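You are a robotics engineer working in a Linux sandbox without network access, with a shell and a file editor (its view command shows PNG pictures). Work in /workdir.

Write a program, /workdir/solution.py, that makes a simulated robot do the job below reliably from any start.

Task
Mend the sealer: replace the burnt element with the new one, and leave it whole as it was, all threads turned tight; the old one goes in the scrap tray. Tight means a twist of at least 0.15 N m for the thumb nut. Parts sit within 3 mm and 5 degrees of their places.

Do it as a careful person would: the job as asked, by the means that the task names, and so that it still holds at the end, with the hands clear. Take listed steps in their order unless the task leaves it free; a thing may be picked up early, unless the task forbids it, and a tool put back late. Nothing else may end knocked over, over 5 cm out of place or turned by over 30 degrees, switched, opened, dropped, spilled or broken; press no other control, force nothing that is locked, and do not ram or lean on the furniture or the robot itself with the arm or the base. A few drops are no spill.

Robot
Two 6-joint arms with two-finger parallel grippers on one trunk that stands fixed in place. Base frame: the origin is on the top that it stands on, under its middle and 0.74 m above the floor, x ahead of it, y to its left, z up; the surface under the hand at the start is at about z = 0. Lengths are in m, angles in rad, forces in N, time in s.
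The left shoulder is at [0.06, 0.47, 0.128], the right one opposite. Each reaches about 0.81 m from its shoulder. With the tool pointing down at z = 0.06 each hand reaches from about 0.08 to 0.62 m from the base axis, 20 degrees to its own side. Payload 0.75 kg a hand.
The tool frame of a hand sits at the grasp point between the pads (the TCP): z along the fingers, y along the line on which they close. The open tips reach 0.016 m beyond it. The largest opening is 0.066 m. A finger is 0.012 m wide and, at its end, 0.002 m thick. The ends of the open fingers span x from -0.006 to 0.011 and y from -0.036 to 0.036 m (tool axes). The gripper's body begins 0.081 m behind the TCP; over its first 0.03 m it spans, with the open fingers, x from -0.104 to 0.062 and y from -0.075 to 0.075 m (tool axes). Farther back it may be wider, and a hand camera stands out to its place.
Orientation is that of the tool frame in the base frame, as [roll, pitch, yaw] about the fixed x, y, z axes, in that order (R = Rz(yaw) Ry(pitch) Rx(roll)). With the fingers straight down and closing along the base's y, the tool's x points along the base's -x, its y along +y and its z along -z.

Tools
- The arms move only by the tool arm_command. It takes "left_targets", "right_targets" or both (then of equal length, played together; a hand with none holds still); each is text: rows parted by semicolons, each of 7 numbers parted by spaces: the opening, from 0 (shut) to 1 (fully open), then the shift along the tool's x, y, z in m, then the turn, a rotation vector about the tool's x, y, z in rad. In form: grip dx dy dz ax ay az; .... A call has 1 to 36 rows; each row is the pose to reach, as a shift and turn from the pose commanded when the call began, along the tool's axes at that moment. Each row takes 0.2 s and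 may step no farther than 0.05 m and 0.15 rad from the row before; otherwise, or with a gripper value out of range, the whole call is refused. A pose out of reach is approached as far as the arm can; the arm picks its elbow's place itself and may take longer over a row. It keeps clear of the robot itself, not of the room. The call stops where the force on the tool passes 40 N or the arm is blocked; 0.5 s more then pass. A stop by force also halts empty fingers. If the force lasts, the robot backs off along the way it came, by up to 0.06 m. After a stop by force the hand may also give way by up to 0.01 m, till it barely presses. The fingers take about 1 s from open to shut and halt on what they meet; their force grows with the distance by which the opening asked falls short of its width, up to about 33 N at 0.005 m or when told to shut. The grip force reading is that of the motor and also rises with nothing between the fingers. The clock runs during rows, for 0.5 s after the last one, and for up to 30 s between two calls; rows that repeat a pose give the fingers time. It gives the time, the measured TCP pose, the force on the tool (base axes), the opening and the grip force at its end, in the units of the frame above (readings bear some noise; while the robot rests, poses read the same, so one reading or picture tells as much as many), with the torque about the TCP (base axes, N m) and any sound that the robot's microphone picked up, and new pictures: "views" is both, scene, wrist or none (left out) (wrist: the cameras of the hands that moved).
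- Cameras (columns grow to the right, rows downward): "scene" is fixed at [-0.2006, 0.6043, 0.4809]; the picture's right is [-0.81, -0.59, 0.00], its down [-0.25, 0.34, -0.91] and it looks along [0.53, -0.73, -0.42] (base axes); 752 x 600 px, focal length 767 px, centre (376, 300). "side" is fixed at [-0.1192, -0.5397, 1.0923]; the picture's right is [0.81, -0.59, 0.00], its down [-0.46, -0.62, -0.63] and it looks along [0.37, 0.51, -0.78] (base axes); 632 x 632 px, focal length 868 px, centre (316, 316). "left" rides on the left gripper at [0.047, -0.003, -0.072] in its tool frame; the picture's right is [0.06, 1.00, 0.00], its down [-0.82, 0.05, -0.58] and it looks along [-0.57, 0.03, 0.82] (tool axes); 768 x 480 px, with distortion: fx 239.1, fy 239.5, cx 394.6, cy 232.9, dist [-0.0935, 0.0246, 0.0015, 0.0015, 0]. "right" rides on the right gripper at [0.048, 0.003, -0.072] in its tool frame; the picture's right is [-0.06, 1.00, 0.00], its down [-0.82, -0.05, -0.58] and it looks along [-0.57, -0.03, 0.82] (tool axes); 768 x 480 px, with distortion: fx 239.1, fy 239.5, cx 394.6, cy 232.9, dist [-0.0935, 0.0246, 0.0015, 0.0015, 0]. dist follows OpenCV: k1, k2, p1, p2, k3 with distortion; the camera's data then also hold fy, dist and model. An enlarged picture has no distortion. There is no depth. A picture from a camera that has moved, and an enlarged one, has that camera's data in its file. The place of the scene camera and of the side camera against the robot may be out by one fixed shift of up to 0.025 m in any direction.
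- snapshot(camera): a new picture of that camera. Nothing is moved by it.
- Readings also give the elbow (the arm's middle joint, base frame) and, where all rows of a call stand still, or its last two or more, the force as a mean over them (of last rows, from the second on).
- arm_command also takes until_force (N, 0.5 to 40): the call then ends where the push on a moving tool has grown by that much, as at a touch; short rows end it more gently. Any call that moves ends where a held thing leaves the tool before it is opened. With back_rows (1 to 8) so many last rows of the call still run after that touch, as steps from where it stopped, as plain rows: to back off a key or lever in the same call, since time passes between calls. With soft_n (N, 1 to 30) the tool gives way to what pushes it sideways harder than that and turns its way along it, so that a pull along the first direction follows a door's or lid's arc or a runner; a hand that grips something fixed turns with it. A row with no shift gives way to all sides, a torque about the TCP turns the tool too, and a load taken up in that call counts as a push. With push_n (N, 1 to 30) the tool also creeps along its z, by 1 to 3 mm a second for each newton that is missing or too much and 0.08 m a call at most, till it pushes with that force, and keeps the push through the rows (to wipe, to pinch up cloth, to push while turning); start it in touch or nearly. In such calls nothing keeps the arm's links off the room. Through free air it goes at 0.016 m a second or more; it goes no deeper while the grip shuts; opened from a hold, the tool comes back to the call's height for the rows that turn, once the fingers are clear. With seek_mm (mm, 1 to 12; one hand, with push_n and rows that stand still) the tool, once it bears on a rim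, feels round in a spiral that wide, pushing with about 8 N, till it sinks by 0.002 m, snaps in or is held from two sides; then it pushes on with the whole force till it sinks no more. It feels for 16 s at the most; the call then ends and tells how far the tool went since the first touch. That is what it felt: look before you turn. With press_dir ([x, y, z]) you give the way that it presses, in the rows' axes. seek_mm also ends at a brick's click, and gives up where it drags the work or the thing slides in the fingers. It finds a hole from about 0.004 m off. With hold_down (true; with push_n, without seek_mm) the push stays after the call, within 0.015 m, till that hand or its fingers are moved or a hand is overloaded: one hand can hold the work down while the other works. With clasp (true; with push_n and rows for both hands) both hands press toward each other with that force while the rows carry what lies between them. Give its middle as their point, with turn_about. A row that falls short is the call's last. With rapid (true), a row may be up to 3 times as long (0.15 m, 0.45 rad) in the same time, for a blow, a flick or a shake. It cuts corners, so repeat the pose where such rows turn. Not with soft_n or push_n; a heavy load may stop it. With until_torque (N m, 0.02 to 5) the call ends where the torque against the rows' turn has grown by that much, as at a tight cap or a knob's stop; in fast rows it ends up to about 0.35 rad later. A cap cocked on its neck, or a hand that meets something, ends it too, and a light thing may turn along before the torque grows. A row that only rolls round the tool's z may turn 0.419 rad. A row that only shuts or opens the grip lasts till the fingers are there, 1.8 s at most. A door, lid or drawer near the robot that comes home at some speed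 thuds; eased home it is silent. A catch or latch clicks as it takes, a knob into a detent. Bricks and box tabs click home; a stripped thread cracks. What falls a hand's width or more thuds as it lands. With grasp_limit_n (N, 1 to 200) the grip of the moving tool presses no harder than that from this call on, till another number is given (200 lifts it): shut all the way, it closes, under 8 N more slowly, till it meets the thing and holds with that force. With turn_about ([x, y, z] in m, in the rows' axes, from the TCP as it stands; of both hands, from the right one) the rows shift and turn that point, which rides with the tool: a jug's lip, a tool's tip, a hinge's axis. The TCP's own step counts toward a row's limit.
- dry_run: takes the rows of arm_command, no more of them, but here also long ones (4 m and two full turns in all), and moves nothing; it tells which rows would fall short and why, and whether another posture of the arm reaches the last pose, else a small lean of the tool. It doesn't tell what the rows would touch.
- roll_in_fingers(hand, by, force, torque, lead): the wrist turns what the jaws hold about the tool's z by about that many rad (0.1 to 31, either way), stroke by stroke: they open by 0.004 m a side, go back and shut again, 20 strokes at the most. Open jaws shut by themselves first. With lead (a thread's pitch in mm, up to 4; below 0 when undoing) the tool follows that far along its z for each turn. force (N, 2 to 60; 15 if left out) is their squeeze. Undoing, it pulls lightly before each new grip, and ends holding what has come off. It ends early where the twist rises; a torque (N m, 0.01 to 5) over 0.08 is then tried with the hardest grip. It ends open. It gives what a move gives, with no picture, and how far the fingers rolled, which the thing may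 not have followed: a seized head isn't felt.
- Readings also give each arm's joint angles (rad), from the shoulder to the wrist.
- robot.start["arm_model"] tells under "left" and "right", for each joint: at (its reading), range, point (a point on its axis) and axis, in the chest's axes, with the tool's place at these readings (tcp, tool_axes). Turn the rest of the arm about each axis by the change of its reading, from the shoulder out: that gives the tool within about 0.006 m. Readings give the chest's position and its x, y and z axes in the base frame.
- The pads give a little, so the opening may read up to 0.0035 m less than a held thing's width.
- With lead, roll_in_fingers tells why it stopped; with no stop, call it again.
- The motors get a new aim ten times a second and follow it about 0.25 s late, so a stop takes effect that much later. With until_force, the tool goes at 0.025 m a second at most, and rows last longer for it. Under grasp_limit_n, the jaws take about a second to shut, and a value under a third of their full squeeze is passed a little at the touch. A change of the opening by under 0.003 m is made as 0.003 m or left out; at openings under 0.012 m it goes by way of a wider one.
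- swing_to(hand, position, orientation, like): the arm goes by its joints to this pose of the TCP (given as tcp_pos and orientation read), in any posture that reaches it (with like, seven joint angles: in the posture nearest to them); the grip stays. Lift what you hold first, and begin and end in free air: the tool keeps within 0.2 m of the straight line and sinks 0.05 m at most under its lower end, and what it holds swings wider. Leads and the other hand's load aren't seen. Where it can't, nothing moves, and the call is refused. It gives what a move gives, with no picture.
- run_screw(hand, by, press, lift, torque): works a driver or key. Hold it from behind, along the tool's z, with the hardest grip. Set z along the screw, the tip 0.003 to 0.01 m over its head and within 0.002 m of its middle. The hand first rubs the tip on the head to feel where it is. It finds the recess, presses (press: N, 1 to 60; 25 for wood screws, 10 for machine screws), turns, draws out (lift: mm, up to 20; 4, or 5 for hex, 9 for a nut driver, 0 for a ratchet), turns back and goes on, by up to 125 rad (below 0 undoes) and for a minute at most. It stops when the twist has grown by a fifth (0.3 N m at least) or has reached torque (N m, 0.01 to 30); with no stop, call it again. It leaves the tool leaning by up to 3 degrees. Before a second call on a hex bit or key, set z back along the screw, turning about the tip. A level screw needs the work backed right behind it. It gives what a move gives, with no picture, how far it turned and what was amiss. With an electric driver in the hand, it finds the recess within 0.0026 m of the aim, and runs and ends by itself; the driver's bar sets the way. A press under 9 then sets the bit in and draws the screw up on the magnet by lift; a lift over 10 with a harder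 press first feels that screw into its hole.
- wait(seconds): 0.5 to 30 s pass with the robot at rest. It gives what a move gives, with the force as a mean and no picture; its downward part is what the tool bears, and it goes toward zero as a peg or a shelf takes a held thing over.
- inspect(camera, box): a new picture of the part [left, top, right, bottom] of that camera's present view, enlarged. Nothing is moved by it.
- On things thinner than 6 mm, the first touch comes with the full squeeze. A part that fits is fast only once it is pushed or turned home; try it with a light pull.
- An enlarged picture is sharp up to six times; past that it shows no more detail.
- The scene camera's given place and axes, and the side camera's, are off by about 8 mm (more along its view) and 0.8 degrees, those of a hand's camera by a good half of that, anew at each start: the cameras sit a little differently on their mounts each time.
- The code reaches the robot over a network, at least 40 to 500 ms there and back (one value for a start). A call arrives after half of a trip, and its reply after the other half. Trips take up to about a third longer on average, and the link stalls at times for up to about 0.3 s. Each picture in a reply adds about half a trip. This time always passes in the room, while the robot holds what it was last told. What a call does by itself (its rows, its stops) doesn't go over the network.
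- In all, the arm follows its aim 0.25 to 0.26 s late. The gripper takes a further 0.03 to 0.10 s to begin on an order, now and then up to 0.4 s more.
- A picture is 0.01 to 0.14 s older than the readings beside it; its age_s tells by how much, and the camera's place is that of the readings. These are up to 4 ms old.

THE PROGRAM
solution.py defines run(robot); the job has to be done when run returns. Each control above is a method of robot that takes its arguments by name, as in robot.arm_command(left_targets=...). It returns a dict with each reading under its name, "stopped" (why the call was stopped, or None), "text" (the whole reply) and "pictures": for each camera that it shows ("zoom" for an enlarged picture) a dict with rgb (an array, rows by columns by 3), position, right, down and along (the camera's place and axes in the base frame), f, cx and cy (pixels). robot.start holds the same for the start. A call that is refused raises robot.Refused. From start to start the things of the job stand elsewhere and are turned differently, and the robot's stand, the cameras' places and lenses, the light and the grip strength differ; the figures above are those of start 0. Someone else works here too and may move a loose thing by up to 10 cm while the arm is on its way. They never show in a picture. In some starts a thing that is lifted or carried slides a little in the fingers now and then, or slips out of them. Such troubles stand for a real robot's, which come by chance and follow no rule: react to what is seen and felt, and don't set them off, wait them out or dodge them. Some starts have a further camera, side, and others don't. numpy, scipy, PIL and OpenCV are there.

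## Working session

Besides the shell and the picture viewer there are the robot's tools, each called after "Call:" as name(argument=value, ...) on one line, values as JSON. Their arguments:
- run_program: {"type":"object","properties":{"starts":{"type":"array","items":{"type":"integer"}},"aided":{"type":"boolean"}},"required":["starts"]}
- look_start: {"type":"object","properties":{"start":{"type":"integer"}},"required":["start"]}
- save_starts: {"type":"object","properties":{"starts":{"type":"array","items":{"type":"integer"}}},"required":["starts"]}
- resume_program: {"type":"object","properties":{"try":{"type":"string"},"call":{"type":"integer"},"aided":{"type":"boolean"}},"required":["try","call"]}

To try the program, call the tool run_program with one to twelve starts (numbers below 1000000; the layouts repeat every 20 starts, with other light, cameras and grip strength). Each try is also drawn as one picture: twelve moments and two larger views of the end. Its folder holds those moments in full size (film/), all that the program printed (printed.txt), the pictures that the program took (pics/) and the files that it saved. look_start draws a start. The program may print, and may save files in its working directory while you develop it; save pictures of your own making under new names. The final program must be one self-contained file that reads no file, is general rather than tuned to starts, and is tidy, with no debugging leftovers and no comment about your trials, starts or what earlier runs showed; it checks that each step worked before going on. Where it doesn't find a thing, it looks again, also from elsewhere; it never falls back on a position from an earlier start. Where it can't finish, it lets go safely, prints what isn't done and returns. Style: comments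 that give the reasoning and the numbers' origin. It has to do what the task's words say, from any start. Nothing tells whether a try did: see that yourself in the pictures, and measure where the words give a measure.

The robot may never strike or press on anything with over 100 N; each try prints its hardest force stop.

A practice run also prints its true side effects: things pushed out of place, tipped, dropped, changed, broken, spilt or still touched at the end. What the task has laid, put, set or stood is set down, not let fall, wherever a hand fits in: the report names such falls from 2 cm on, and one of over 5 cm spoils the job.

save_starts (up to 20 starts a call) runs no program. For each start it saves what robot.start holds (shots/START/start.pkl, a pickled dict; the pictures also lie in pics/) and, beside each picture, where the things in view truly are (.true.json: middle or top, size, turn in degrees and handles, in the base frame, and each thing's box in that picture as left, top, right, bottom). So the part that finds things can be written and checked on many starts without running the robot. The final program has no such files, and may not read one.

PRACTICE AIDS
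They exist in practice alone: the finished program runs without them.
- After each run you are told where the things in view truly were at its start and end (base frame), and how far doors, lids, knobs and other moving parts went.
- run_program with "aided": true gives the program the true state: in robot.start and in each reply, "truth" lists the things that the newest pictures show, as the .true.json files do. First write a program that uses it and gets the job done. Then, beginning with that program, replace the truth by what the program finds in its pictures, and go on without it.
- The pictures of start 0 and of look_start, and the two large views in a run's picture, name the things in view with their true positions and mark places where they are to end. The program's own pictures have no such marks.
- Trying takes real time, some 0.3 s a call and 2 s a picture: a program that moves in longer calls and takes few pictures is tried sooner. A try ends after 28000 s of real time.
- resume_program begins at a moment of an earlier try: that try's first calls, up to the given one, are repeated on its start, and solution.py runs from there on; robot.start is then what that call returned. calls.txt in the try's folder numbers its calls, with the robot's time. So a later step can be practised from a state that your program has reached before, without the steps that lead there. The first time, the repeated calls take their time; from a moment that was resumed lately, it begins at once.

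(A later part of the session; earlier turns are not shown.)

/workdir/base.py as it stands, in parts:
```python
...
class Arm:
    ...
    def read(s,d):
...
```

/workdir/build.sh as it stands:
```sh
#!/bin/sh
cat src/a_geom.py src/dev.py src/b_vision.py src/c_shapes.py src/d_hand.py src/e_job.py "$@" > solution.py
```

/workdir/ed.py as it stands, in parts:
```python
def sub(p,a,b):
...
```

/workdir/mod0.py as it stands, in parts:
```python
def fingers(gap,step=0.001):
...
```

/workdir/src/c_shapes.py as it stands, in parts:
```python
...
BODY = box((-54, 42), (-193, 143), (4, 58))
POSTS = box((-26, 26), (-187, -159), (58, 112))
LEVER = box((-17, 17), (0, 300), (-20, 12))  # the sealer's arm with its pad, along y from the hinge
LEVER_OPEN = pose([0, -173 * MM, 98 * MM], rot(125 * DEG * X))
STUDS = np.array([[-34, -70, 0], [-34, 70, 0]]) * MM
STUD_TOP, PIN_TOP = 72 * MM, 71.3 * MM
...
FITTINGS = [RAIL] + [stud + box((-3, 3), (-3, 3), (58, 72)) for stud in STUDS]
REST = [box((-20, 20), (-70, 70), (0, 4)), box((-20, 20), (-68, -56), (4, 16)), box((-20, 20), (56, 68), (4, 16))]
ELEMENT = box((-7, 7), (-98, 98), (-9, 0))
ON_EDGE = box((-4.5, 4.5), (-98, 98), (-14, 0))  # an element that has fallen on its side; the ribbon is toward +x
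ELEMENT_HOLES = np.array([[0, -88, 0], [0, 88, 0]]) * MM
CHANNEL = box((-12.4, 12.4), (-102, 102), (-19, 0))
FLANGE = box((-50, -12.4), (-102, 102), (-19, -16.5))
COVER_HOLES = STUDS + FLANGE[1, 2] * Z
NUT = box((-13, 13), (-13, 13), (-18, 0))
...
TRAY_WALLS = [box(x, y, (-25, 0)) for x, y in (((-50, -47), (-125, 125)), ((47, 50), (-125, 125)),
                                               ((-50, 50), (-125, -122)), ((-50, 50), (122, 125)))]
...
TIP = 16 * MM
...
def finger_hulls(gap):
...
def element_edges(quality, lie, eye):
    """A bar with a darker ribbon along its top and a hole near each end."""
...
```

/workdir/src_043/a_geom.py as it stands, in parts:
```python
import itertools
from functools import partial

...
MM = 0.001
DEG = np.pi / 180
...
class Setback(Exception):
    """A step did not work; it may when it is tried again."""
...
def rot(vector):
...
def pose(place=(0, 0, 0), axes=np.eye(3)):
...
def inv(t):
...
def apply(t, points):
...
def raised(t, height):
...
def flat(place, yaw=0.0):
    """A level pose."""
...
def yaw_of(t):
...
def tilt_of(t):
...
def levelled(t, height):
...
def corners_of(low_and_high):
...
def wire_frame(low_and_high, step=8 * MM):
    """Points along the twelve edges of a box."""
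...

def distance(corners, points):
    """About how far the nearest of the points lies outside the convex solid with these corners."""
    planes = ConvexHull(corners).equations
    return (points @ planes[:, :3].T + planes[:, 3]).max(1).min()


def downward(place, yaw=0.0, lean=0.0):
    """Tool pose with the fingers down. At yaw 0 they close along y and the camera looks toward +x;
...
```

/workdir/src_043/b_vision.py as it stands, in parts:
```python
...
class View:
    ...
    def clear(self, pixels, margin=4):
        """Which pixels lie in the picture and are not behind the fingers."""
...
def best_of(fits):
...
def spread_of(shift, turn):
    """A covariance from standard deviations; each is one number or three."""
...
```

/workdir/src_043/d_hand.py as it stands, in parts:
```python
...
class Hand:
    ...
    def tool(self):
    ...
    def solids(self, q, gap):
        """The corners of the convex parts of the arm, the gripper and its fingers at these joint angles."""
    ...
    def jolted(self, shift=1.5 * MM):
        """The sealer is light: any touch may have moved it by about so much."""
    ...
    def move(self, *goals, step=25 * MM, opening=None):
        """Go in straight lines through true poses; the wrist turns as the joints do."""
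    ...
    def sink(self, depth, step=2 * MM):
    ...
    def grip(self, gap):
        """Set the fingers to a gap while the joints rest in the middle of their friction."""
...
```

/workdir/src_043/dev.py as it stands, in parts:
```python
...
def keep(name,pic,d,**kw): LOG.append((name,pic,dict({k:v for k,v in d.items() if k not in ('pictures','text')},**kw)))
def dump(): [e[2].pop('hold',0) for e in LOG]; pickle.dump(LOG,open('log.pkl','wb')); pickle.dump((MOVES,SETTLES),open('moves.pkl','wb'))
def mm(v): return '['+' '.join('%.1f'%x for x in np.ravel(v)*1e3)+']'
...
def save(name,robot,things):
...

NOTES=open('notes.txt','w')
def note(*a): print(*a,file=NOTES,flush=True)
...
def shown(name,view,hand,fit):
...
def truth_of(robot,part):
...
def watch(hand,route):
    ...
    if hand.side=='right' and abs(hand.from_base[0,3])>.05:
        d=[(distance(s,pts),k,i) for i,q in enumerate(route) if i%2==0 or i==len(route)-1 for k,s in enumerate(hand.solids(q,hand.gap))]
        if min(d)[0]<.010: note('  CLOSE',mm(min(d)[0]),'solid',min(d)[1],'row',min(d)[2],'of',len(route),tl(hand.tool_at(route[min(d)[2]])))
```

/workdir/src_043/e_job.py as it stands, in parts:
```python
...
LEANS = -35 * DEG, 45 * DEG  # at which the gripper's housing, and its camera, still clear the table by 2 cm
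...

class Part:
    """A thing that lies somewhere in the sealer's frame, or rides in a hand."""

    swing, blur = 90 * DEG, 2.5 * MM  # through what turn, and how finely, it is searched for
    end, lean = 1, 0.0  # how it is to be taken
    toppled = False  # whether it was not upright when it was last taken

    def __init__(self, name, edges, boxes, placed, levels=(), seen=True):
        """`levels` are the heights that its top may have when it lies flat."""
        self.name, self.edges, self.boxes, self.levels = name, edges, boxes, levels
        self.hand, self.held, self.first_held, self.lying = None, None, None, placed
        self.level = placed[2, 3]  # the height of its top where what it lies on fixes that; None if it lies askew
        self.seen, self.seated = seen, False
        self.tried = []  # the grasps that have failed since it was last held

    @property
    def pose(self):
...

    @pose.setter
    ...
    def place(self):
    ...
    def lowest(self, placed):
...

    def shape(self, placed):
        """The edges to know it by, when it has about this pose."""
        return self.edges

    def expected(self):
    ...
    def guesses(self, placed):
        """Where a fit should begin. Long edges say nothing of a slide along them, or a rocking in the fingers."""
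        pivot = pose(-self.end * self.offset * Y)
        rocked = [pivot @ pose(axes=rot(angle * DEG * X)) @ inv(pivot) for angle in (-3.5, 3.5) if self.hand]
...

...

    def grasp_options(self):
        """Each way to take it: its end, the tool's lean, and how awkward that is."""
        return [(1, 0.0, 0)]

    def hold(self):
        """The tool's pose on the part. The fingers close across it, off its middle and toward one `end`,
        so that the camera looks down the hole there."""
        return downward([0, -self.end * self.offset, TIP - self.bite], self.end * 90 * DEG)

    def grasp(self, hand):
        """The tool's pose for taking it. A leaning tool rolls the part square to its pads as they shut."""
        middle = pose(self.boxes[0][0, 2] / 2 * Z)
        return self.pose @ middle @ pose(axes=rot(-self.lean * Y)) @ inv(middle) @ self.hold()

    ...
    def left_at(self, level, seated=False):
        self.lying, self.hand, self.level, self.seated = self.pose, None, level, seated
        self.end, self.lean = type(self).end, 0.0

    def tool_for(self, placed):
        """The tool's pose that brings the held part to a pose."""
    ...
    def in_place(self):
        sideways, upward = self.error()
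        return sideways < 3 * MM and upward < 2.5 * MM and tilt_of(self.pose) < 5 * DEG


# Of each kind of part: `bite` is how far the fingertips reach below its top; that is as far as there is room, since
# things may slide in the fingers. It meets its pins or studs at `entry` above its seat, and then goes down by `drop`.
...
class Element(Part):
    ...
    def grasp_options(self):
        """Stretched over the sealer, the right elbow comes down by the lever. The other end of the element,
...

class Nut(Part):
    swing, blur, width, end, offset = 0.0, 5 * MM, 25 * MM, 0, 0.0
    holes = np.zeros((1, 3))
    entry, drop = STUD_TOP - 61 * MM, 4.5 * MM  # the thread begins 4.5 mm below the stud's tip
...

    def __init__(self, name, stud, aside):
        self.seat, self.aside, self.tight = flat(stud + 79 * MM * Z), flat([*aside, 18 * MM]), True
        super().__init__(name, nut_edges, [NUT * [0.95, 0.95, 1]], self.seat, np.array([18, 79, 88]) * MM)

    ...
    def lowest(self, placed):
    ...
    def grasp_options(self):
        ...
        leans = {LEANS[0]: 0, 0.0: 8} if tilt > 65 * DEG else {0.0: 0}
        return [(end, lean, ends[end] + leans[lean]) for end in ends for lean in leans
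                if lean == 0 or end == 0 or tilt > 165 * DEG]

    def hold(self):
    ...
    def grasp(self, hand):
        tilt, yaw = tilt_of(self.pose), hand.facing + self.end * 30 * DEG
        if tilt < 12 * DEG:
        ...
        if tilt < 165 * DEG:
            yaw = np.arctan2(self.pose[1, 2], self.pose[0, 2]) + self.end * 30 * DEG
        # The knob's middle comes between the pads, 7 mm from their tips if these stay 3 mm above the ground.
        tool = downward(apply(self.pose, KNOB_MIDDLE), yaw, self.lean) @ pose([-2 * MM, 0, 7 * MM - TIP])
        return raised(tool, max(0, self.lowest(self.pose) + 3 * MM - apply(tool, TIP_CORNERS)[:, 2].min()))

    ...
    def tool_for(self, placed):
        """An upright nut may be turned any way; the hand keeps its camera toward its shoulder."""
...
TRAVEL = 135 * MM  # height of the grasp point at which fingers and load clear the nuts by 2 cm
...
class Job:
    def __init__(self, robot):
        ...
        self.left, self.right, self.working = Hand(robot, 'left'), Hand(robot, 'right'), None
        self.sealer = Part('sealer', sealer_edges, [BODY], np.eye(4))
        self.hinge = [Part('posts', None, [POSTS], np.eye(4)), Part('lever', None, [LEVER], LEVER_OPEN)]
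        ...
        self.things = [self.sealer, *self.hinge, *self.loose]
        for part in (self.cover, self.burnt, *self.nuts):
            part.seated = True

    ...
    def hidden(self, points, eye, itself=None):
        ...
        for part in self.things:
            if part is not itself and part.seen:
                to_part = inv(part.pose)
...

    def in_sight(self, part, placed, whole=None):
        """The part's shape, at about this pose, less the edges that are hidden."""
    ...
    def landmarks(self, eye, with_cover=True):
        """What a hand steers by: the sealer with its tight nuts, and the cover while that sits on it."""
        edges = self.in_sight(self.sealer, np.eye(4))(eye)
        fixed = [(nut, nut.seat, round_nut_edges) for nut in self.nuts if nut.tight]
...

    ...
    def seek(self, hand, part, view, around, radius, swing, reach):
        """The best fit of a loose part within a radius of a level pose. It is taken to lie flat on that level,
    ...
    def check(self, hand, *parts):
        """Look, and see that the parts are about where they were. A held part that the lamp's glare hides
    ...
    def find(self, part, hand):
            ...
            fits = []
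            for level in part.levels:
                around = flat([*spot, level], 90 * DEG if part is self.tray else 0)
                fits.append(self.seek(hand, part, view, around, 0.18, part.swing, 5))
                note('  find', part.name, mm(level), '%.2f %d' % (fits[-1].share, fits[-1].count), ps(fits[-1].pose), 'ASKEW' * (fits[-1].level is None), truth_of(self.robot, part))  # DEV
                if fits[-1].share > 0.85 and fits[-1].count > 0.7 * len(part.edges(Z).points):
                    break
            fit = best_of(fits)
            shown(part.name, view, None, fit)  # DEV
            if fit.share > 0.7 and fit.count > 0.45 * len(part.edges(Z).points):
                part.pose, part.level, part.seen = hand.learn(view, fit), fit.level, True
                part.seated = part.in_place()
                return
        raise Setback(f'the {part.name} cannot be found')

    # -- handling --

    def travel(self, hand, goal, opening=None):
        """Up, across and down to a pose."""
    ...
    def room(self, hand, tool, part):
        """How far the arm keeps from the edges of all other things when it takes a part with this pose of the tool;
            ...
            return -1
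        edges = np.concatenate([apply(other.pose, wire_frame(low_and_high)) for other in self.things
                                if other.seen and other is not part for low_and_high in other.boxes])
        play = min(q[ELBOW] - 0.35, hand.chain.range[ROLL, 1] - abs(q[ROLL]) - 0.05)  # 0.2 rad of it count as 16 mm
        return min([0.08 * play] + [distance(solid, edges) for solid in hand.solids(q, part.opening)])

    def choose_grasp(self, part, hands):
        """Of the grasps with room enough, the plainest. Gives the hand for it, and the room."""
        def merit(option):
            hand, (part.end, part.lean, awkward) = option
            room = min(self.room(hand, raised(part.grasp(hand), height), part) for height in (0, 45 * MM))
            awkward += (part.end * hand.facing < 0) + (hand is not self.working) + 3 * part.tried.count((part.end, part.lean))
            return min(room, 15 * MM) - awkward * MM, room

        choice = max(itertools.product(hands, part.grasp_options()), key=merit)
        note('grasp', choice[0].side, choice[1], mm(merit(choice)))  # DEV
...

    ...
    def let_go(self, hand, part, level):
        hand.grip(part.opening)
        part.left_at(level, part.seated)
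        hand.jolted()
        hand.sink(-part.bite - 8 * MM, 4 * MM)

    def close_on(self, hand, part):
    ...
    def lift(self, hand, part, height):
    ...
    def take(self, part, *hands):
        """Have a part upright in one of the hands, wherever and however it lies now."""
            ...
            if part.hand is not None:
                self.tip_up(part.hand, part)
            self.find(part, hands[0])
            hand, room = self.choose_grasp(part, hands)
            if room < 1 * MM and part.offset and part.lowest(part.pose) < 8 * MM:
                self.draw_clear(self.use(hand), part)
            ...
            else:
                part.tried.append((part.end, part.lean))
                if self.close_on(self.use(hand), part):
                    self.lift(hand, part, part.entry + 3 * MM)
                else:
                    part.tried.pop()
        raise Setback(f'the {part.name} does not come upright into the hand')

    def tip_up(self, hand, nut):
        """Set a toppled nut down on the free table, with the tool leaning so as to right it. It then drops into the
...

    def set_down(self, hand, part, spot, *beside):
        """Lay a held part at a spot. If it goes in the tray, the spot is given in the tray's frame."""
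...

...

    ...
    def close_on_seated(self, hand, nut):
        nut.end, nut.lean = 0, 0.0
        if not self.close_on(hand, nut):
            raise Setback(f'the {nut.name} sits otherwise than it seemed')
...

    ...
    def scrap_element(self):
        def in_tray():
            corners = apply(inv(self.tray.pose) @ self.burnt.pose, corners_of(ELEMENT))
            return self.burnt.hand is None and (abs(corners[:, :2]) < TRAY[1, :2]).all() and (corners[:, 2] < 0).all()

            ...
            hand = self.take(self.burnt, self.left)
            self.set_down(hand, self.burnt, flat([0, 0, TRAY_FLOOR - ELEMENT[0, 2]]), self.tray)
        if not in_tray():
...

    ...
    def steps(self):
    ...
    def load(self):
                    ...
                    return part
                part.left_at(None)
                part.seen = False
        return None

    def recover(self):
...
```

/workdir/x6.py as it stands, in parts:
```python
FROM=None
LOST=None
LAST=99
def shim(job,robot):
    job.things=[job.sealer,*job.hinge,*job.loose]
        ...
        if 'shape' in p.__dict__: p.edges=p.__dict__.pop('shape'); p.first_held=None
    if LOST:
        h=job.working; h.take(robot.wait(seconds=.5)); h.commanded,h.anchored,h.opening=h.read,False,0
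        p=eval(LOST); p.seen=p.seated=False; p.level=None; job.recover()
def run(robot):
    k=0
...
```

```bash
cd /workdir && ls runs | tail -12; ls runs/043_start113 | head; ls runs/043_start113/pics | wc -l; ls runs/043_start113/pics | tail -12; cat runs/043_start113/printed.txt | head -20; cat mont.py; cat crop.py; ls *.py my/*.py | tr '\n' ' '; diff <(cat src_043/c_shapes.py) src/c_shapes.py
```

```text
040_start5
040_start6
041_start0
041_start7
042_start17
042_start18
042_start19
042_start7
042_start8
043_start102
043_start113
043_start124
calls.txt
film
film.png
pics
printed.txt
solution.py
270
486_right.json
486_right.png
488_right.json
488_right.png
490_right.json
490_right.png
493_right.json
493_right.png
496_right.json
496_right.png
497_right.json
497_right.png
Could not put in the new element: the right hand was stopped in row 5 (right hand): the held thing left the tool; the commanded pose is now the measured one.
Could not put in the new element: the new element cannot be found.
Could not put in the new element: the new element cannot be found.
Could not put in the new element: the new element cannot be found.
Could not put in the new element: the new element cannot be found.
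Could not put in the new element: the new element cannot be found.
Could not put in the new element: the new element cannot be found.
Could not put in the new element: the new element cannot be found.
Not done: put in the new element; put the cover back; screw the thumb nut at the front back on; screw the thumb nut at the hinge back on; take the hands clear.
import sys,pickle,cv2,numpy as np,glob
def mont(ims,out,cols=3,w=660):
    ims=[cv2.resize(i,(w,int(w*i.shape[0]/i.shape[1])),interpolation=cv2.INTER_AREA) for i in ims]
    h=max(i.shape[0] for i in ims)
    ims=[np.vstack([i,np.zeros((h-i.shape[0],w,3),np.uint8)]) for i in ims]
    while len(ims)%cols: ims.append(np.zeros_like(ims[0]))
    cv2.imwrite(out,np.vstack([np.hstack(ims[i:i+cols]) for i in range(0,len(ims),cols)]))
if __name__=='__main__':
    run=sorted(glob.glob('runs/*'))[-1] if sys.argv[1]=='-' else sys.argv[1]
    L=pickle.load(open(run+'/log.pkl','rb'))
    sel=sys.argv[3:] 
    ims=[]
    for i,(n,p,d) in enumerate(L):
        if p is None or sel and n not in sel and str(i) not in sel: continue
        im=p['rgb'][:,:,::-1].copy(); [cv2.circle(im,tuple(((x+.5)*8-4).astype(int)),10,(0,255,0) if o else (0,0,255),-1,cv2.LINE_AA,3) for P,I in d.get('dots',[]) for x,o in zip(P,I)]; cv2.putText(im,'%d %s'%(i,n),(5,25),0,0.8,(0,255,255),2); ims.append(im)
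    mont(ims,'my/m.png',int(sys.argv[2]),min(768,1600//int(sys.argv[2])))
import pickle,sys,cv2,glob,numpy as np
exec(open('src/a_geom.py').read()+open('src/b_vision.py').read())
from mont import mont
L=pickle.load(open(glob.glob('runs/%s*'%sys.argv[1])[0]+'/log.pkl','rb')); P=np.array(eval(sys.argv[2]))/1000; R=float(sys.argv[3])/1000
ims=[]
for i in map(int,sys.argv[4:]):
    v=View(L[i][1]); v.camera=L[i][2]['camera']
    c=v.pixels(P).astype(int); r=int(R*v.focal[0]/np.linalg.norm(P-v.camera[:3,3])); k=200/r
    im=cv2.copyMakeBorder(v.rgb[:,:,::-1].astype(np.uint8),900,900,900,900,0)[c[1]+900-r:c[1]+900+r,c[0]+900-r:c[0]+900+r]
    im=cv2.resize(im,(400,400),interpolation=cv2.INTER_CUBIC); ims.append(im.copy())
    for Q,I in L[i][2].get('dots',[]):
        for x,o in zip(Q,I): cv2.circle(im,tuple((((x-c+r+.5)*k)*8-4).astype(int)),12,(0,255,0) if o else (0,0,255),-1,cv2.LINE_AA,3)
    ims.append(im)
mont(ims,'my/m.png',4,340)
base.py crop.py dry.py ed.py final.py kin.py lab.py last.py lib0.py mod0.py mont.py my/drv.py my/sol_017.py plot.py solution.py t1.py t10.py t11.py t12.py t13.py t14.py t15.py t16.py t17.py t18.py t19.py t2.py t20.py t21.py t22.py t23.py t24.py t25.py t26.py t27.py t28.py t3.py t30.py t31.py t4.py t5.py t6.py t7.py t8.py t9.py vis.py x0.py x1.py x2.py x3.py x4.py x5.py x6.py x7.py x8.py x9.py 13a14,16
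> RAIL = box((-5, 5), (-98, 98), (58, 64))
> FITTINGS = [RAIL] + [stud + box((-3, 3), (-3, 3), (58, 72)) for stud in STUDS]
> REST = [box((-20, 20), (-70, 70), (0, 4)), box((-20, 20), (-68, -56), (4, 16)), box((-20, 20), (56, 68), (4, 16))]
14a18
> ON_EDGE = box((-4.5, 4.5), (-98, 98), (-14, 0))  # an element that has fallen on its side; the ribbon is toward +x
63c67
<     edges.rectangle((-5 * MM, -98 * MM), (5 * MM, 98 * MM), 64 * MM, warm, 6 * MM)
---
>     edges.rectangle(*RAIL, RAIL[1, 2], warm, 6 * MM)
95,96c99
< def element_edges(eye, quality):
<     """A bar with a darker ribbon along its top and a hole near each end."""
---
> def ribbon_edges(eye):
98,99d100
<     edges.name = 'etop'  # DEV
<     edges.outline(*ELEMENT, 0.1 * MM, eye, quality)
102,104d102
<     edges.name = 'ehole'  # DEV
<     for hole in ELEMENT_HOLES:
<         edges.circle(hole, 2.7 * MM, dark)
108,113c106,122
< def new_element_edges(eye):
<     return element_edges(eye, light)
< 
< 
< def burnt_element_edges(eye):
<     return element_edges(eye, warm)
---
> def element_edges(quality, lie, eye):
>     """A bar with a darker ribbon along its top and a hole near each end."""
>     edges, bar = Edges(), ON_EDGE if lie == 'on its side' else ELEMENT
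>     edges.name = 'etop'  # DEV
>     if lie == 'upright' or quality is warm:
>         edges.outline(*bar, 0.1 * MM, eye, quality)
>     else:  # in their shade, the white bar's flanks are as grey as the table
>         edges.rectangle(*bar, 0, quality)
>     if lie == 'upright':
>         edges.include(ribbon_edges(eye), np.eye(4))
>     edges.name = 'ehole'  # DEV
>     for hole in ELEMENT_HOLES:
>         if lie == 'on its side':  # only its ends tell how far away it is
>             edges.line(bar[1, 1] * unit(hole) - 3 * MM * X, bar[1, 1] * unit(hole) + 3 * MM * X, unit(hole), quality, 0.6 * MM)
>         else:
>             edges.circle(hole, 2.7 * MM, dark)
>     return edges
```

```bash
cd /workdir && cp -r src src_044pre && cat > my/e1.py <<'EOF'
from ed import sub
p='src/e_job.py'
sub(p,'''class Part:
    """A thing that lies somewhere in the sealer's frame, or rides in a hand."""

    swing, blur = 90 * DEG, 2.5 * MM  # through what turn, and how finely, it is searched for
    end, lean = 1, 0.0  # how it is to be taken
    toppled = False  # whether it was not upright when it was last taken

    def __init__(self, name, edges, boxes, placed, levels=(), seen=True):
        """`levels` are the heights that its top may have when it lies flat."""
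        self.name, self.edges, self.boxes, self.levels = name, edges, boxes, levels
        self.hand, self.held, self.first_held, self.lying = None, None, None, placed
        self.level = placed[2, 3]  # the height of its top where what it lies on fixes that; None if it lies askew
        self.seen, self.seated = seen, False
        self.tried = []  # the grasps that have failed since it was last held
''','''# A way to take a part: toward which end, how far off its middle, and with what lean of the tool.
Way = namedtuple('Way', 'end offset lean', defaults=(0.0, 0.0))


class Fixture:
    """A thing that is not to be handled. The arms keep clear of it, less what `give` allows."""

    def __init__(self, name, boxes, placed=np.eye(4), give=0.0, seen=True):
        self.name, self.boxes, self.pose, self.give, self.seen = name, boxes, placed, give, seen


class Part:
    """A thing that lies somewhere in the sealer's frame, or rides in a hand."""

    swing, blur = 90 * DEG, 2.5 * MM  # through what turn, and how finely, it is searched for
    way, give, lie = Way(0), 0.0, UPRIGHT
    dropped = False  # whether it may have fallen
    toppled = False  # whether it has to be laid down and taken again before it is put in its place

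    def __init__(self, name, placed, seen=True):
        self.name, self.seen, self.seated = name, seen, False
        self.hand, self.held, self.first_held, self.lying = None, None, None, placed
        self.level = placed[2, 3]  # the height of its top where what it lies on fixes that; None if it lies askew
        self.tried = []  # the ways to take it that have failed since it was last held
''')
sub(p,'''    def shape(self, placed):
        """The edges to know it by, when it has about this pose."""
        return self.edges
''','''    def lies(self):
        """Each way in which it may lie flat: which face is up, and the height of that."""
        return [(UPRIGHT, level) for level in self.levels]

    def shape(self, placed):
        """The edges to know it by, when it has about this pose."""
        return self.edges
''')
sub(p,"pivot = pose(-self.end * self.offset * Y)","pivot = pose(-self.way.end * self.way.offset * Y)")
sub(p,'''    def grasp_options(self):
        """Each way to take it: its end, the tool's lean, and how awkward that is."""
        return [(1, 0.0, 0)]

    def hold(self):
        """The tool's pose on the part. The fingers close across it, off its middle and toward one `end`,
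        so that the camera looks down the hole there."""
        return downward([0, -self.end * self.offset, TIP - self.bite], self.end * 90 * DEG)
''','''    def hold(self):
        """The tool's pose on the part. The fingers close across it, off its middle and toward one end,
        so that the camera looks down the hole there."""
        return downward([0, -self.way.end * self.way.offset, TIP - self.bite], self.way.end * 90 * DEG)
''')
sub(p,"rot(-self.lean * Y)) @ inv(middle)","rot(-self.way.lean * Y)) @ inv(middle)")
sub(p,"        self.end, self.lean = type(self).end, 0.0\n","        self.way = type(self).way\n")
a=open(p).read()
i=a.index("# Of each kind of part:"); j=a.index("class Nut(Part):")
a=a[:i]+'''# Of each kind of part: `levels` are the heights that its top may have when it lies flat. `bite` is how far the
# fingertips reach below its top; that is as far as there is room, since things may slide in the fingers. It meets its
# pins or studs at `entry` above its seat, and then goes down by `drop`. `tolerance` is for its shift and turn on the
# way there, and is less than half of the play. `loose` is how far it may sit from its usual place in the fingers.
# `ways` gives each way to take it, with how awkward that is.

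class Tray(Part):
    edges, boxes, levels, blur = staticmethod(tray_edges), TRAY_WALLS, [25 * MM], 5 * MM

    def in_place(self):
        return False


class Element(Part):
    """The burnt element, which may go in the tray any way up. Its frame lies in whichever face is up."""

    quality, levels = staticmethod(warm), np.array([13, 70]) * MM
    opening, bite = 30 * MM, 7.5 * MM
    seat, holes = flat([0, 0, 73 * MM]), ELEMENT_HOLES
    entry = drop = PIN_TOP - 64 * MM
    aside = flat([24 * MM, 0, 67 * MM])
    loose = spread_of([0.7 * MM, 5 * MM, 3 * MM], np.array([4, 0.7, 0.8]) * DEG)
    tolerance = [0.7 * MM, 0.7 * MM, 2 * MM, 1.2 * DEG, 2 * DEG, 0.45 * DEG]

    @property
    def boxes(self):
        return [ON_EDGE if self.lie == ON_SIDE else ELEMENT]

    @property
    def width(self):
        return 2 * self.boxes[0][1, 0]

    def edges(self, eye):
        return element_edges(eye, self.quality, self.lie)

    def lies(self):
        """After a fall it may be on the table or in the tray, on its rest, against the sealer, or on top of it."""
        if not self.dropped:
            return super().lies()
        return [(lie, (level + 5 * (lie == ON_SIDE)) * MM) for level in (10, 25, 45, 69) for lie in LIES]

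    def ways(self):
        """Stretched over the sealer, the right elbow comes down by the lever. The other end of the element,
        or a lean of the tool toward the robot, keeps it clear. A fallen one may be free only near an end."""
        return {Way(end, offset * MM, lean * DEG): abs(lean) / 5 + (offset - 40) / 6 for end in (1, -1)
                for offset in (40, 70)[:1 + self.dropped] for lean in range(-5, 21, 5)}


class NewElement(Element):
    """The new element has to go in with its ribbon up. On its side, it is tipped over on the sealer's top.
    Upside down, it is laid so that it juts out over the sealer's front. There a slanting tool gets a finger under it,
    which rolls it onto its side as the fingers shut. Either way the bar must pass 33 degrees, its diagonal."""

    quality, levels = staticmethod(light), np.array([25, 9, 70]) * MM

    @property
    def rolls(self):
        return abs(self.way.lean) > 33 * DEG

    @property
    def opening(self):
        return 50 * MM if self.rolls else Element.opening

    @property
    def bite(self):
        return 11 * MM if self.rolls else Element.bite

    @property
    def width(self):
        return 2 * ON_EDGE[1, 0] if self.rolls else super().width

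    def ways(self):
        ends = [end for end in (1, -1) if apply(self.pose, -end * 70 * MM * Y)[1] > BODY[1, 1] + 35 * MM]
        if self.lie == UPSIDE_DOWN and ends and self.lowest(self.pose) > 50 * MM:
            return {Way(ends[0], 70 * MM, lean * DEG): 0 for lean in (-45, 45)}
        return super().ways()

    def taken_by(self, hand):
        if self.rolls:  # the ribbon has come to face the lower finger
            self.lie, self.way = ON_SIDE, self.way._replace(end=-self.way.end * np.sign(self.way.lean))
        super().taken_by(hand)
        self.held = self.first_held = self.held @ pose(2.5 * MM * self.rolls * Z)
        self.toppled = self.lie != UPRIGHT or self.way.offset > 40 * MM

    def stopovers(self):
        """Where it may be laid, on the free strip beside the rail, to come nearer to upright."""
        if self.lie != ON_SIDE:
            return [flat([24 * MM, 120 * MM * (self.lie == UPSIDE_DOWN), 67 * MM], yaw) for yaw in (0, np.pi)]
        tipped = pose(axes=rot(-42 * DEG * Y)) @ pose(-ON_EDGE[0] * (X + Z))  # about its lower edge
        tips = apply(tipped @ inv(self.held), np.concatenate(finger_hulls(self.width + 6 * MM)))
        height = BODY[1, 2] - min(0, tips[:, 2].min())
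        return [flat([x * MM, y * MM, height], yaw) @ tipped for x, yaw in ((31, 0), (18, np.pi)) for y in (0, 35)]


class Cover(Part):
    edges, boxes, levels, swing = staticmethod(cover_edges), [CHANNEL, FLANGE], np.array([19, 77]) * MM, 180 * DEG
    width, opening, bite = 25 * MM, 40 * MM, 13 * MM
    seat, holes = flat([0, 0, 77 * MM]), COVER_HOLES
    entry = drop = STUD_TOP - 58 * MM
    aside = flat([-0.135, 0, 19 * MM])
    loose = spread_of([0.7 * MM, 5 * MM, 3 * MM], np.array([4, 2, 0.8]) * DEG)
    tolerance = [0.8 * MM, 0.8 * MM, 2 * MM, 1.2 * DEG, 1.5 * DEG, 0.6 * DEG]

    def ways(self):
        return {Way(1, 20 * MM): 0}


'''+a[j:]
open(p,'w').write(a)
sub(p,'''    swing, blur, width, end, offset = 0.0, 5 * MM, 25 * MM, 0, 0.0
''','''    edges, boxes, levels = staticmethod(nut_edges), [NUT * [0.95, 0.95, 1]], np.array([18, 79, 88]) * MM
    swing, blur, width = 0.0, 5 * MM, 25 * MM
''')
sub(p,"super().__init__(name, nut_edges, [NUT * [0.95, 0.95, 1]], self.seat, np.array([18, 79, 88]) * MM)","super().__init__(name, self.seat)")
sub(p,'''    def grasp_options(self):
        """`end` counts''','''    def ways(self):
        """`end` counts''')
sub(p,'''        return [(end, lean, ends[end] + leans[lean]) for end in ends for lean in leans
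                if lean == 0 or end == 0 or tilt > 165 * DEG]
''','''        return {Way(end, 0.0, lean): ends[end] + leans[lean] for end in ends for lean in leans
                if lean == 0 or end == 0 or tilt > 165 * DEG}

    def stopovers(self):
        """On the free table, with the tool leaning so as to right it. It then drops into the nearest pose
        in which it can rest; from over 120 degrees that would be upside down again."""
        spots = [downward([-0.14, -0.01, 0], self.hand.facing, lean) @ self.held for lean in (0, *np.linspace(*LEANS, 17))]
        spot = min(spots, key=lambda spot: min(tilt_of(spot), 120 * DEG))
        return [raised(spot, -self.lowest(spot))]
''')
sub(p,"hand.facing + self.end * 30 * DEG","hand.facing + self.way.end * 30 * DEG")
sub(p,"self.pose[0, 2]) + self.end * 30 * DEG","self.pose[0, 2]) + self.way.end * 30 * DEG")
sub(p,"yaw, self.lean) @ pose","yaw, self.way.lean) @ pose")
a=open(p).read()
i=a.index("        self.sealer = Part("); j=a.index("        for part in (self.cover, self.burnt, *self.nuts):")
a=a[:i]+'''        self.cover, self.burnt = Cover('cover', Cover.seat), Element('burnt element', Element.seat)
        self.nuts = [Nut('thumb nut at the hinge', STUDS[0], (-0.118, -0.14)),
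                     Nut('thumb nut at the front', STUDS[1], (-0.168, -0.14))]
        # Until they have been seen, these two poses only say on which side of the sealer the search begins.
        self.fresh = NewElement('new element', flat([0.13, 0, 0]), seen=False)
        self.tray = Tray('scrap tray', flat([0, 0.24, 0], 90 * DEG), seen=False)
        self.loose = [self.cover, self.burnt, self.fresh, self.tray, *self.nuts]
        self.sealer, self.rest = Fixture('sealer', [BODY]), Fixture('rest', REST, give=14 * MM, seen=False)
        self.things = [self.sealer, Fixture('posts', [POSTS]), Fixture('lever', [LEVER], LEVER_OPEN),
                       Fixture('rail and studs', FITTINGS, give=14 * MM), self.rest, *self.loose]
'''+a[j:]
open(p,'w').write(a)
sub(p,"if part is not itself and part.seen:","if part is not itself and part.seen and not part.give:")
sub(p,"self.in_sight(self.sealer, np.eye(4))(eye)","self.in_sight(self.sealer, np.eye(4), sealer_edges)(eye)")
sub(p,'''        edges = np.concatenate([apply(other.pose, wire_frame(low_and_high)) for other in self.things
                                if other.seen and other is not part for low_and_high in other.boxes])
''','''        others = [other for other in self.things if other.seen and other is not part]
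        frames = [apply(other.pose, np.concatenate([wire_frame(b) for b in other.boxes])) for other in others]
        edges, give = np.concatenate(frames), np.repeat([other.give for other in others], list(map(len, frames)))
''')
sub(p,"[distance(solid, edges) for solid in hand.solids(q, part.opening)]","[(distances(solid, edges) + give).min() for solid in hand.solids(q, part.opening)]")
sub('src/a_geom.py','''def distance(corners, points):
    """About how far the nearest of the points lies outside the convex solid with these corners."""''','''def distances(corners, points):
    """About how far the points lie outside the convex solid with these corners."""''')
sub('src/a_geom.py',".max(1).min()",".max(1)")
sub('src/dev.py',"distance(s,pts)","distances(s,pts).min()")
sub(p,'''            hand, (part.end, part.lean, awkward) = option
''','''            hand, (part.way, awkward) = option
''')
sub(p,"(part.end * hand.facing < 0) + (hand is not self.working) + 3 * part.tried.count((part.end, part.lean))","(part.way.end * hand.facing < 0) + (hand is not self.working) + 3 * part.tried.count(part.way)")
sub(p,"part.grasp_options())","part.ways().items())")
sub(p,'''        hand.grip(part.opening)
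        part.left_at(level, part.seated)
        hand.jolted()
        hand.sink(-part.bite - 8 * MM, 4 * MM)
''','''        """Open and rise. A finger that lies under the part is drawn out from there first."""
        slanting = abs(hand.tool[2, 1]) > np.sin(33 * DEG)
        hand.grip(part.width + 6 * MM if slanting else part.opening)
        part.left_at(level, part.seated)
        hand.jolted()
        if slanting:
            hand.move(hand.tool @ pose(-25 * MM * Z), step=3 * MM)
        hand.sink(-part.bite - 8 * MM, 4 * MM)
''')
sub(p,'''                self.tip_up(part.hand, part)
''','''                spot = max(part.stopovers(), key=lambda spot: self.room(part.hand, part.tool_for(spot), part))
                self.set_down(part.hand, part, spot)
''')
sub(p,"if room < 1 * MM and part.offset and","if room < 1 * MM and part.way.offset and")
sub(p,"part.tried.append((part.end, part.lean))","part.tried.append(part.way)")
a=open(p).read()
i=a.index("    def tip_up("); j=a.index("    def set_down(")
a=a[:i]+a[j:]
open(p,'w').write(a)
sub(p,"        nut.end, nut.lean = 0, 0.0\n","        nut.way = Way(0)\n")
sub(p,"corners_of(ELEMENT))","corners_of(self.burnt.boxes[0]))")
sub(p,"TRAY_FLOOR - ELEMENT[0, 2]","TRAY_FLOOR - self.burnt.lowest(np.eye(4))")
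sub(p,'''                part.left_at(None)
                part.seen = False
''','''                part.left_at(None)
                part.seen, part.dropped = False, True
''')
sub(p,'''            for level in part.levels:
                around = flat([*spot, level], 90 * DEG if part is self.tray else 0)
                fits.append(self.seek(hand, part, view, around, 0.18, part.swing, 5))
                note('  find', part.name, mm(level),''','''            for lie, level in part.lies():
                part.lie, around = lie, flat([*spot, level], 90 * DEG if part is self.tray else 0)
                fits.append(self.seek(hand, part, view, around, 0.18, part.swing, 5))
                fits[-1].lie = lie
                note('  find', part.name, lie, mm(level),''')
sub(p,"if fits[-1].share > 0.85 and fits[-1].count > 0.7 * len(part.edges(Z).points):","if lie == UPRIGHT and fits[-1].share > 0.85 and fits[-1].count > 0.7 * len(part.edges(Z).points):")
sub(p,'''            fit = best_of(fits)
            shown(''','''            fit = best_of(fits)
            part.lie = fit.lie
            shown(''')
sub(p,'''                part.seated = part.in_place()
                return
        raise Setback(f'the {part.name} cannot be found')''','''                part.seated = part.in_place()
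                if part is self.fresh and not self.rest.seen:
                    self.rest.pose, self.rest.seen = levelled(part.pose, 0), True
                return
        part.dropped = True
        raise Setback(f'the {part.name} cannot be found')''')
sub(p,"return sideways < 3 * MM and upward < 2.5 * MM and tilt_of(self.pose) < 5 * DEG","return sideways < 3 * MM and upward < 2.5 * MM and tilt_of(self.pose) < 5 * DEG and self.lie == UPRIGHT")
q='src/c_shapes.py'
sub(q,"def element_edges(quality, lie, eye):","def element_edges(eye, quality, lie):")
a=open(q).read().replace("lie == 'on its side'","lie == ON_SIDE").replace("lie == 'upright'","lie == UPRIGHT")
a=a.replace("ELEMENT_HOLES = np","LIES = UPRIGHT, ON_SIDE, UPSIDE_DOWN = 'upright', 'on its side', 'upside down'\nELEMENT_HOLES = np")
open(q,'w').write(a)
sub('src/a_geom.py',"from functools import partial","from collections import namedtuple\nfrom functools import partial")
EOF
PYTHONPATH=. python my/e1.py && grep -n "\.end\b\|\.lean\b\|\.offset\b" src/e_job.py | grep -v "way\." ; cat build.sh; cat t31.py | head -40; cat dry.py | head -50
```

```text
#!/bin/sh
cat src/a_geom.py src/dev.py src/b_vision.py src/c_shapes.py src/d_hand.py src/e_job.py "$@" > solution.py
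import pickle,numpy as np,glob,sys
src=''.join(open('src/%s.py'%n).read() for n in ('a_geom','b_vision','c_shapes','d_hand')); exec(src)
np.set_printoptions(precision=0,suppress=True,linewidth=170)
r=sys.argv[1]
M,S=pickle.load(open(r+'/moves.pkl','rb')); st=pickle.load(open(r+'/ck_1.pkl','rb'))[1]
ch=Chain(st,'right')
for i in range(int(sys.argv[2]),int(sys.argv[3])):
    side,q,change,way,short,last,q2,bias=S[i]; k=[1,2,4]
    print(i,'q',q[k]*1e3,'roll %.1f'%q[5],'way',way[k],'cmd-q',(last-q)[k]*1e3,'went',(q2-q)[k]*1e3,'rest-cmd',(q2-last)[k]*1e3,'bias',bias[k]*1e3)
print(ch.weight(q)*1e3, np.linalg.inv(ch.jacobian(q))[2])
# static check: build and compile, list undefined names
import subprocess,sys
r=subprocess.run([sys.executable,'-m','pyflakes','solution.py'],capture_output=True,text=True); print(r.stdout[-1500:],r.stderr[-200:])
compile(open('solution.py').read(),'s','exec')
```

```bash
cd /workdir && cat > my/e2.py <<'EOF'
from ed import sub
p='src/e_job.py'
sub(p,'''                    self.lift(hand, part, part.entry + 3 * MM)
                else:
''','''                    self.lift(hand, part, part.entry + 3 * MM)
                    if part.dropped and part.way.offset and hand.place[1] < 0:  # turned here, it might sweep the lever
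                        self.travel(hand, pose([hand.place[0], 0, TRAVEL], hand.tool[:3, :3]))
                else:
''')
a=open('x6.py').read()
i=a.index('def shim'); j=a.index('    if LOST:')
a=a[:i]+'''new_element_edges=burnt_element_edges=None
def shim(job,robot):
    if not hasattr(job,'rest'):
        new=Job(robot)
        for o,n in zip(job.loose,new.loose):
            n.__dict__.update({k:v for k,v in o.__dict__.items() if k in ('hand','held','first_held','lying','level','seen','seated','tight')})
        new.left,new.right,new.working=job.left,job.right,job.working
        job.__dict__=new.__dict__
'''+a[j:]
open('x6.py','w').write(a)
i=a.index('def run(robot)')
open('x10.py','w').write(a[:i]+'''
WHAT='fresh'
DROPS=[(85,0,130,0,0),(24,0,72,0,42),(-130,0,130,20,30)]
def run(robot):
    robot,(job,k)=load(FROM,robot); shim(job,robot)
    part=getattr(job,WHAT); hands={'fresh':(job.right,job.left),'burnt':(job.left,),'cover':(job.right,)}[WHAT]
    def attempts(what,step):
        for attempt in range(4):
            try:
                if attempt: job.recover()
                step(); return True
            except (Setback,robot.Refused) as e:
                print('SETBACK',what,':',str(e)[:90],'call',robot.n); note('SETBACK',e,'call',robot.n)
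    try:
        for n,d in enumerate(DROPS+[None]):
            note('===== take',n,'pic',len(LOG))
            if not attempts('take',lambda:job.take(part,*hands)): print('FAILED'); return
            print('held',part.lie,truth_of(robot,part),'call',robot.n)
            if d is None: break
            x,y,z,yaw,roll=d; h=part.hand
            goal=flat(np.array([x,y,z])*MM,yaw*DEG)@pose(axes=rot(roll*DEG*Y))
            try:
                job.travel(h,raised(part.tool_for(goal),max(0,.11-z*MM))); job.check(h,part); h.move(part.tool_for(goal),step=8*MM)
                h.grip(part.width+8*MM)
            except Setback as e: note('drop:',e)
            part.left_at(None); part.seen=False; part.dropped=True
            h.take(robot.wait(seconds=1)); h.move(h.tool@pose(-25*MM*Z)); job.recover()
            keep('scene',robot.snapshot(camera='scene')['pictures']['scene'],{})
            print('drop',d,truth_of(robot,part))
            save('d%d'%n,robot,[job,k])
        if FINISH: print('finished',attempts('finish',job.steps()[k][1]))
    finally: dump()
FINISH=True
''')
EOF
PYTHONPATH=. python my/e2.py && ls runs/040_start0 runs/042_start7 | tr '\n' ' ' && grep CHECKPOINT runs/04[02]*/notes.txt | grep "CHECKPOINT [567] " | tr '\n' ';' | sed 's/runs\///g; s/\/notes.txt:CHECKPOINT//g'
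cat > t32.py <<'EOF'
import pickle,glob,sys
src=''.join(open(n).read() for n in ['src/%s.py'%n for n in ('a_geom','dev','b_vision','c_shapes','d_hand','e_job')]+['x6.py']).replace("open('notes.txt','w')","open('/dev/null','w')"); exec(src)
class R: start={}; Refused=Exception
for ck in sorted(glob.glob('runs/04[02]*/ck_6.pkl')):
    robot,(job,k)=load(ck,R()); shim(job,robot); f=job.fresh; f.seen=True; f.dropped=True; job.rest.seen=False
    out=[]
    f.lie=UPSIDE_DOWN; f.lying=flat([.024,.12,.067])
    for w in f.ways():
        f.way=w; out.append('%+.0f:%s'%(w.lean/DEG,mm([job.room(h,f.grasp(h),f) for h in (job.left,job.right)])))
    for lie in (UPSIDE_DOWN,ON_SIDE):
      for h,end in ((job.right,1),(job.left,-1)):
        f.lie=lie; f.way=Way(end,.04); f.taken_by(h)
        out.append(lie[:3]+h.side[0]+mm([job.room(h,f.tool_for(s),f) for s in f.stopovers()])); f.hand=None
    print(ck[5:16],' '.join(out).replace('.0','').replace('-1000','X'))
EOF
python t32.py
```

```text
runs/040_start0: calls.txt ck_1.pkl ck_10.pkl ck_11.pkl ck_2.pkl ck_3.pkl ck_4.pkl ck_5.pkl ck_6.pkl ck_7.pkl ck_8.pkl ck_9.pkl film film.png log.pkl moves.pkl notes.txt pics printed.txt solution.py  runs/042_start7: calls.txt ck_1.pkl ck_10.pkl ck_11.pkl ck_2.pkl ck_3.pkl ck_4.pkl ck_5.pkl ck_6.pkl ck_7.pkl ck_8.pkl ck_9.pkl film film.png log.pkl moves.pkl notes.txt pics printed.txt solution.py 040_start0 5 call 287;040_start0 6 call 313;040_start0 7 call 352;040_start1 5 call 237;040_start1 6 call 263;040_start1 7 call 290;040_start3 5 call 220;040_start3 6 call 246;040_start3 7 call 275;040_start5 5 call 234;040_start5 6 call 260;040_start5 7 call 297;040_start6 5 call 232;040_start6 6 call 259;040_start6 7 call 284;042_start17 5 call 185;042_start17 6 call 211;042_start17 7 call 239;042_start18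 5 call 206;042_start18 6 call 234;042_start18 7 call 262;042_start19 5 call 214;042_start19 6 call 240;042_start19 7 call 276;042_start7 5 call 197;042_start7 6 call 224;042_start7 7 call 251;042_start8 5 call 212;042_start8 6 call 243;042_start8 7 call 278;040_start0/ -45:[13.2 X] +45:[13.4 X] upsr[X X] upsl[15.2 2.1] on r[11.7 12.1 X X] on l[11.7 12 X X]
040_start1/ -45:[13.5 X] +45:[14.9 X] upsr[2.1 X] upsl[15.2 2.1] on r[11.7 12.1 -2.3 X] on l[11.7 12 X X]
040_start3/ -45:[13.8 X] +45:[14.7 X] upsr[2.1 X] upsl[15.2 2.1] on r[11.7 12.1 -25.2 X] on l[11.7 12 X X]
040_start5/ -45:[14.4 X] +45:[14.6 X] upsr[2.1 X] upsl[15.2 2.1] on r[11.7 12.1 -22.2 X] on l[11.7 12 X X]
040_start6/ -45:[13.3 X] +45:[12.7 X] upsr[2.1 X] upsl[15.2 2.1] on r[11.7 12.1 X X] on l[11.7 12 X X]
042_start17 -45:[13.3 X] +45:[12.5 X] upsr[2.1 X] upsl[15.2 2.1] on r[11.7 12.1 -11.8 -19.5] on l[11.7 12 X X]
042_start18 -45:[13.8 X] +45:[13.4 X] upsr[2.1 X] upsl[15.2 2.1] on r[11.7 12.1 X X] on l[11.7 12 X X]
042_start19 -45:[14.5 X] +45:[14.7 X] upsr[2.1 X] upsl[15.2 2.1] on r[11.7 12.1 -15.5 X] on l[11.7 12 X X]
042_start7/ -45:[12.1 X] +45:[12.6 X] upsr[2.1 X] upsl[15.2 2.1] on r[11.7 12.1 -21.7 X] on l[11.7 12 X X]
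042_start8/ -45:[13.2 X] +45:[12.5 X] upsr[2.1 X] upsl[15.2 2.1] on r[11.7 12.1 X X] on l[11.7 12 X X]
```

```bash
cd /workdir && cat > my/e3.py <<'EOF'
from ed import sub
p='src/e_job.py'
a=open(p).read()
i=a.index('''        """Where it may be laid, on the free strip'''); j=a.index("class Cover(Part)")
a=a[:i]+'''        """Where it may be laid on the free strip beside the rail, and how awkward that is. Where a hand cannot
        bring it nearer to upright, it can at least lay it within the other's reach."""
        plain = [(flat([24 * MM, y * MM, BODY[1, 2] - self.boxes[0][0, 2]], yaw), awkward) for yaw in (0, np.pi)
                 for y, awkward in {UPRIGHT: [(0, 3)], ON_SIDE: [(40, 12)], UPSIDE_DOWN: [(120, 0), (40, 12)]}[self.lie]]
        if self.lie != ON_SIDE:
            return plain
        tipped = pose(axes=rot(-42 * DEG * Y)) @ pose(-ON_EDGE[0] * (X + Z))  # about its lower edge
        tips = apply(tipped @ inv(self.held), np.concatenate(finger_hulls(self.width + 6 * MM)))
        height = BODY[1, 2] - min(0, tips[:, 2].min())
        return plain + [(flat([x * MM, y * MM, height], yaw) @ tipped, y / 100)
                        for x, yaw in ((31, 0), (18, np.pi)) for y in (0, 50, 100)]


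'''+a[j:]
open(p,'w').write(a)
sub(p,"        return [raised(spot, -self.lowest(spot))]\n","        return [(raised(spot, -self.lowest(spot)), 0)]\n")
sub(p,'''                spot = max(part.stopovers(), key=lambda spot: self.room(part.hand, part.tool_for(spot), part))
                self.set_down(part.hand, part, spot)
''','''                self.set_down(part.hand, part, self.stopover(part, part)[1])
''')
sub(p,'''    def choose_grasp(self, part, hands):''','''    def stopover(self, part, held):
        """The least awkward place for laying down a toppled part, if it is `held` so, and how awkward that is."""
        return min(((awkward + max(0, -self.room(held.hand, held.tool_for(spot), part) / MM), spot)
                    for spot, awkward in held.stopovers()), key=lambda choice: choice[0])

    def choose_grasp(self, part, hands):''')
sub(p,'''            return min(room, 15 * MM) - awkward * MM, room
''','''            if part is self.fresh and part.dropped and room > -8 * MM:
                held = copy(part)
                held.taken_by(hand)
                awkward += self.stopover(part, held)[0] if held.toppled else 0
            return min(room, 15 * MM) - awkward * MM, room
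''')
sub('src/a_geom.py',"from functools import partial","from copy import copy\nfrom functools import partial")
EOF
PYTHONPATH=. python my/e3.py
cat > t32.py <<'EOF'
import pickle,glob,sys,time
src=''.join(open(n).read() for n in ['src/%s.py'%n for n in ('a_geom','dev','b_vision','c_shapes','d_hand','e_job')]+['x6.py']).replace("open('notes.txt','w')","open('/dev/null','w')"); exec(src)
class R: start={}; Refused=Exception
for ck in sorted(glob.glob('runs/04[02]*/ck_6.pkl'))[::2]:
    robot,(job,k)=load(ck,R()); shim(job,robot); f=job.fresh; f.seen=True; f.dropped=True; job.rest.seen=True; job.rest.pose=flat([.135,0,0])
    for lie,x,y,z,yaw in ((ON_SIDE,87,0,14,0),(ON_SIDE,87,0,14,180),(ON_SIDE,24,40,72,180),(UPSIDE_DOWN,87,-30,9,10),(UPSIDE_DOWN,24,120,67,0),(ON_SIDE,190,-30,14,160)):
        t=time.time(); f.hand=None; f.lie=lie; f.lying=flat(np.array([x,y,z])*MM,yaw*DEG)
        h,room=job.choose_grasp(f,(job.right,job.left)); w=f.way; f.taken_by(h); aw,spot=job.stopover(f,f)
        print(ck[9:16],lie[:5],x,yaw,h.side[0],w.end,mm(w.offset),dg(w.lean),'room',mm(room),'->',mm(spot[:3,3]),'tilt',dg(tilt_of(spot)),'yaw',dg(yaw_of(spot)),'aw %.1f  %.0fs'%(aw,time.time()-t))
EOF
python t32.py | sed 's/\.0//g; s/[][]//g'
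```

```text
start0/ on it 87 0 l -1 40 -5 room 0.5 -> 25 0 71.4 tilt 42 yaw 0 aw 0  2s
start0/ on it 87 180 l 1 40 15 room 8.9 -> 24 50 71.4 tilt 42 yaw 180 aw 0.5  2s
start0/ on it 24 180 l -1 40 -5 room 8 -> 25 0 71.4 tilt 42 yaw 0 aw 0  3s
start0/ upsid 87 10 l -1 40 20 room -0.4 -> 24 120 67 tilt 0 yaw 0 aw 0  2s
start0/ upsid 24 0 l -1 70 45 room 13.4 -> 24 -0 74.1 tilt 42 yaw 180 aw 0  0s
start0/ on it 190 160 r -1 40 -5 room -17.7 -> 24 40 72 tilt 0 yaw 180 aw 12  1s
start3/ on it 87 0 r 1 40 -5 room 1 -> 25 0 71.4 tilt 42 yaw 0 aw 0  2s
start3/ on it 87 180 r -1 40 10 room 6 -> 25 0 71.4 tilt 42 yaw 0 aw 0  2s
start3/ on it 24 180 r 1 40 -5 room 8 -> 25 0 71.4 tilt 42 yaw 0 aw 0  2s
start3/ upsid 87 10 r 1 40 -5 room 5.8 -> 24 120 67 tilt 0 yaw 0 aw 0  2s
start3/ upsid 24 0 l -1 70 45 room 14.7 -> 24 50 74.1 tilt 42 yaw 180 aw 0.5  0s
start3/ on it 190 160 r -1 40 -5 room -3.8 -> 25 0 71.4 tilt 42 yaw 0 aw 0  1s
start6/ on it 87 0 r 1 40 -5 room 1 -> 25 0 71.4 tilt 42 yaw 0 aw 0  2s
start6/ on it 87 180 r -1 40 15 room 10.4 -> 24 -0 71.4 tilt 42 yaw 180 aw 0  2s
start6/ on it 24 180 r 1 40 -5 room 8 -> 25 0 71.4 tilt 42 yaw 0 aw 0  3s
start6/ upsid 87 10 r 1 40 -5 room 5.8 -> 24 120 67 tilt 0 yaw 0 aw 0  2s
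start6/ upsid 24 0 l -1 70 -45 room 13.3 -> 25 0 74.1 tilt 42 yaw 0 aw 0  0s
start6/ on it 190 160 r -1 40 -5 room 2.4 -> 24 -0 71.4 tilt 42 yaw 180 aw 0  1s
start18 on it 87 0 r 1 40 -5 room 1 -> 25 0 71.4 tilt 42 yaw 0 aw 0  2s
start18 on it 87 180 r -1 40 15 room 8.8 -> 24 -0 71.4 tilt 42 yaw 180 aw 0  2s
start18 on it 24 180 r 1 40 -5 room 8 -> 25 0 71.4 tilt 42 yaw 0 aw 0  2s
start18 upsid 87 10 r 1 40 -5 room 5.8 -> 24 120 67 tilt 0 yaw 0 aw 0  2s
start18 upsid 24 0 l -1 70 -45 room 13.8 -> 25 0 74.1 tilt 42 yaw 0 aw 0  0s
start18 on it 190 160 r -1 40 -5 room -0.7 -> 24 -0 71.4 tilt 42 yaw 180 aw 0  1s
start7/ on it 87 0 r 1 40 -5 room 1 -> 25 0 71.4 tilt 42 yaw 0 aw 0  2s
start7/ on it 87 180 r 1 40 10 room 5.6 -> 25 0 71.4 tilt 42 yaw 0 aw 0  2s
start7/ on it 24 180 r 1 40 -5 room 8 -> 25 0 71.4 tilt 42 yaw 0 aw 0  2s
start7/ upsid 87 10 r 1 40 -5 room 5.8 -> 24 120 67 tilt 0 yaw 0 aw 0  2s
start7/ upsid 24 0 l -1 70 45 room 12.6 -> 24 50 74.1 tilt 42 yaw 180 aw 0.5  0s
start7/ on it 190 160 r -1 40 -5 room -3.2 -> 25 0 71.4 tilt 42 yaw 0 aw 0  1s
```

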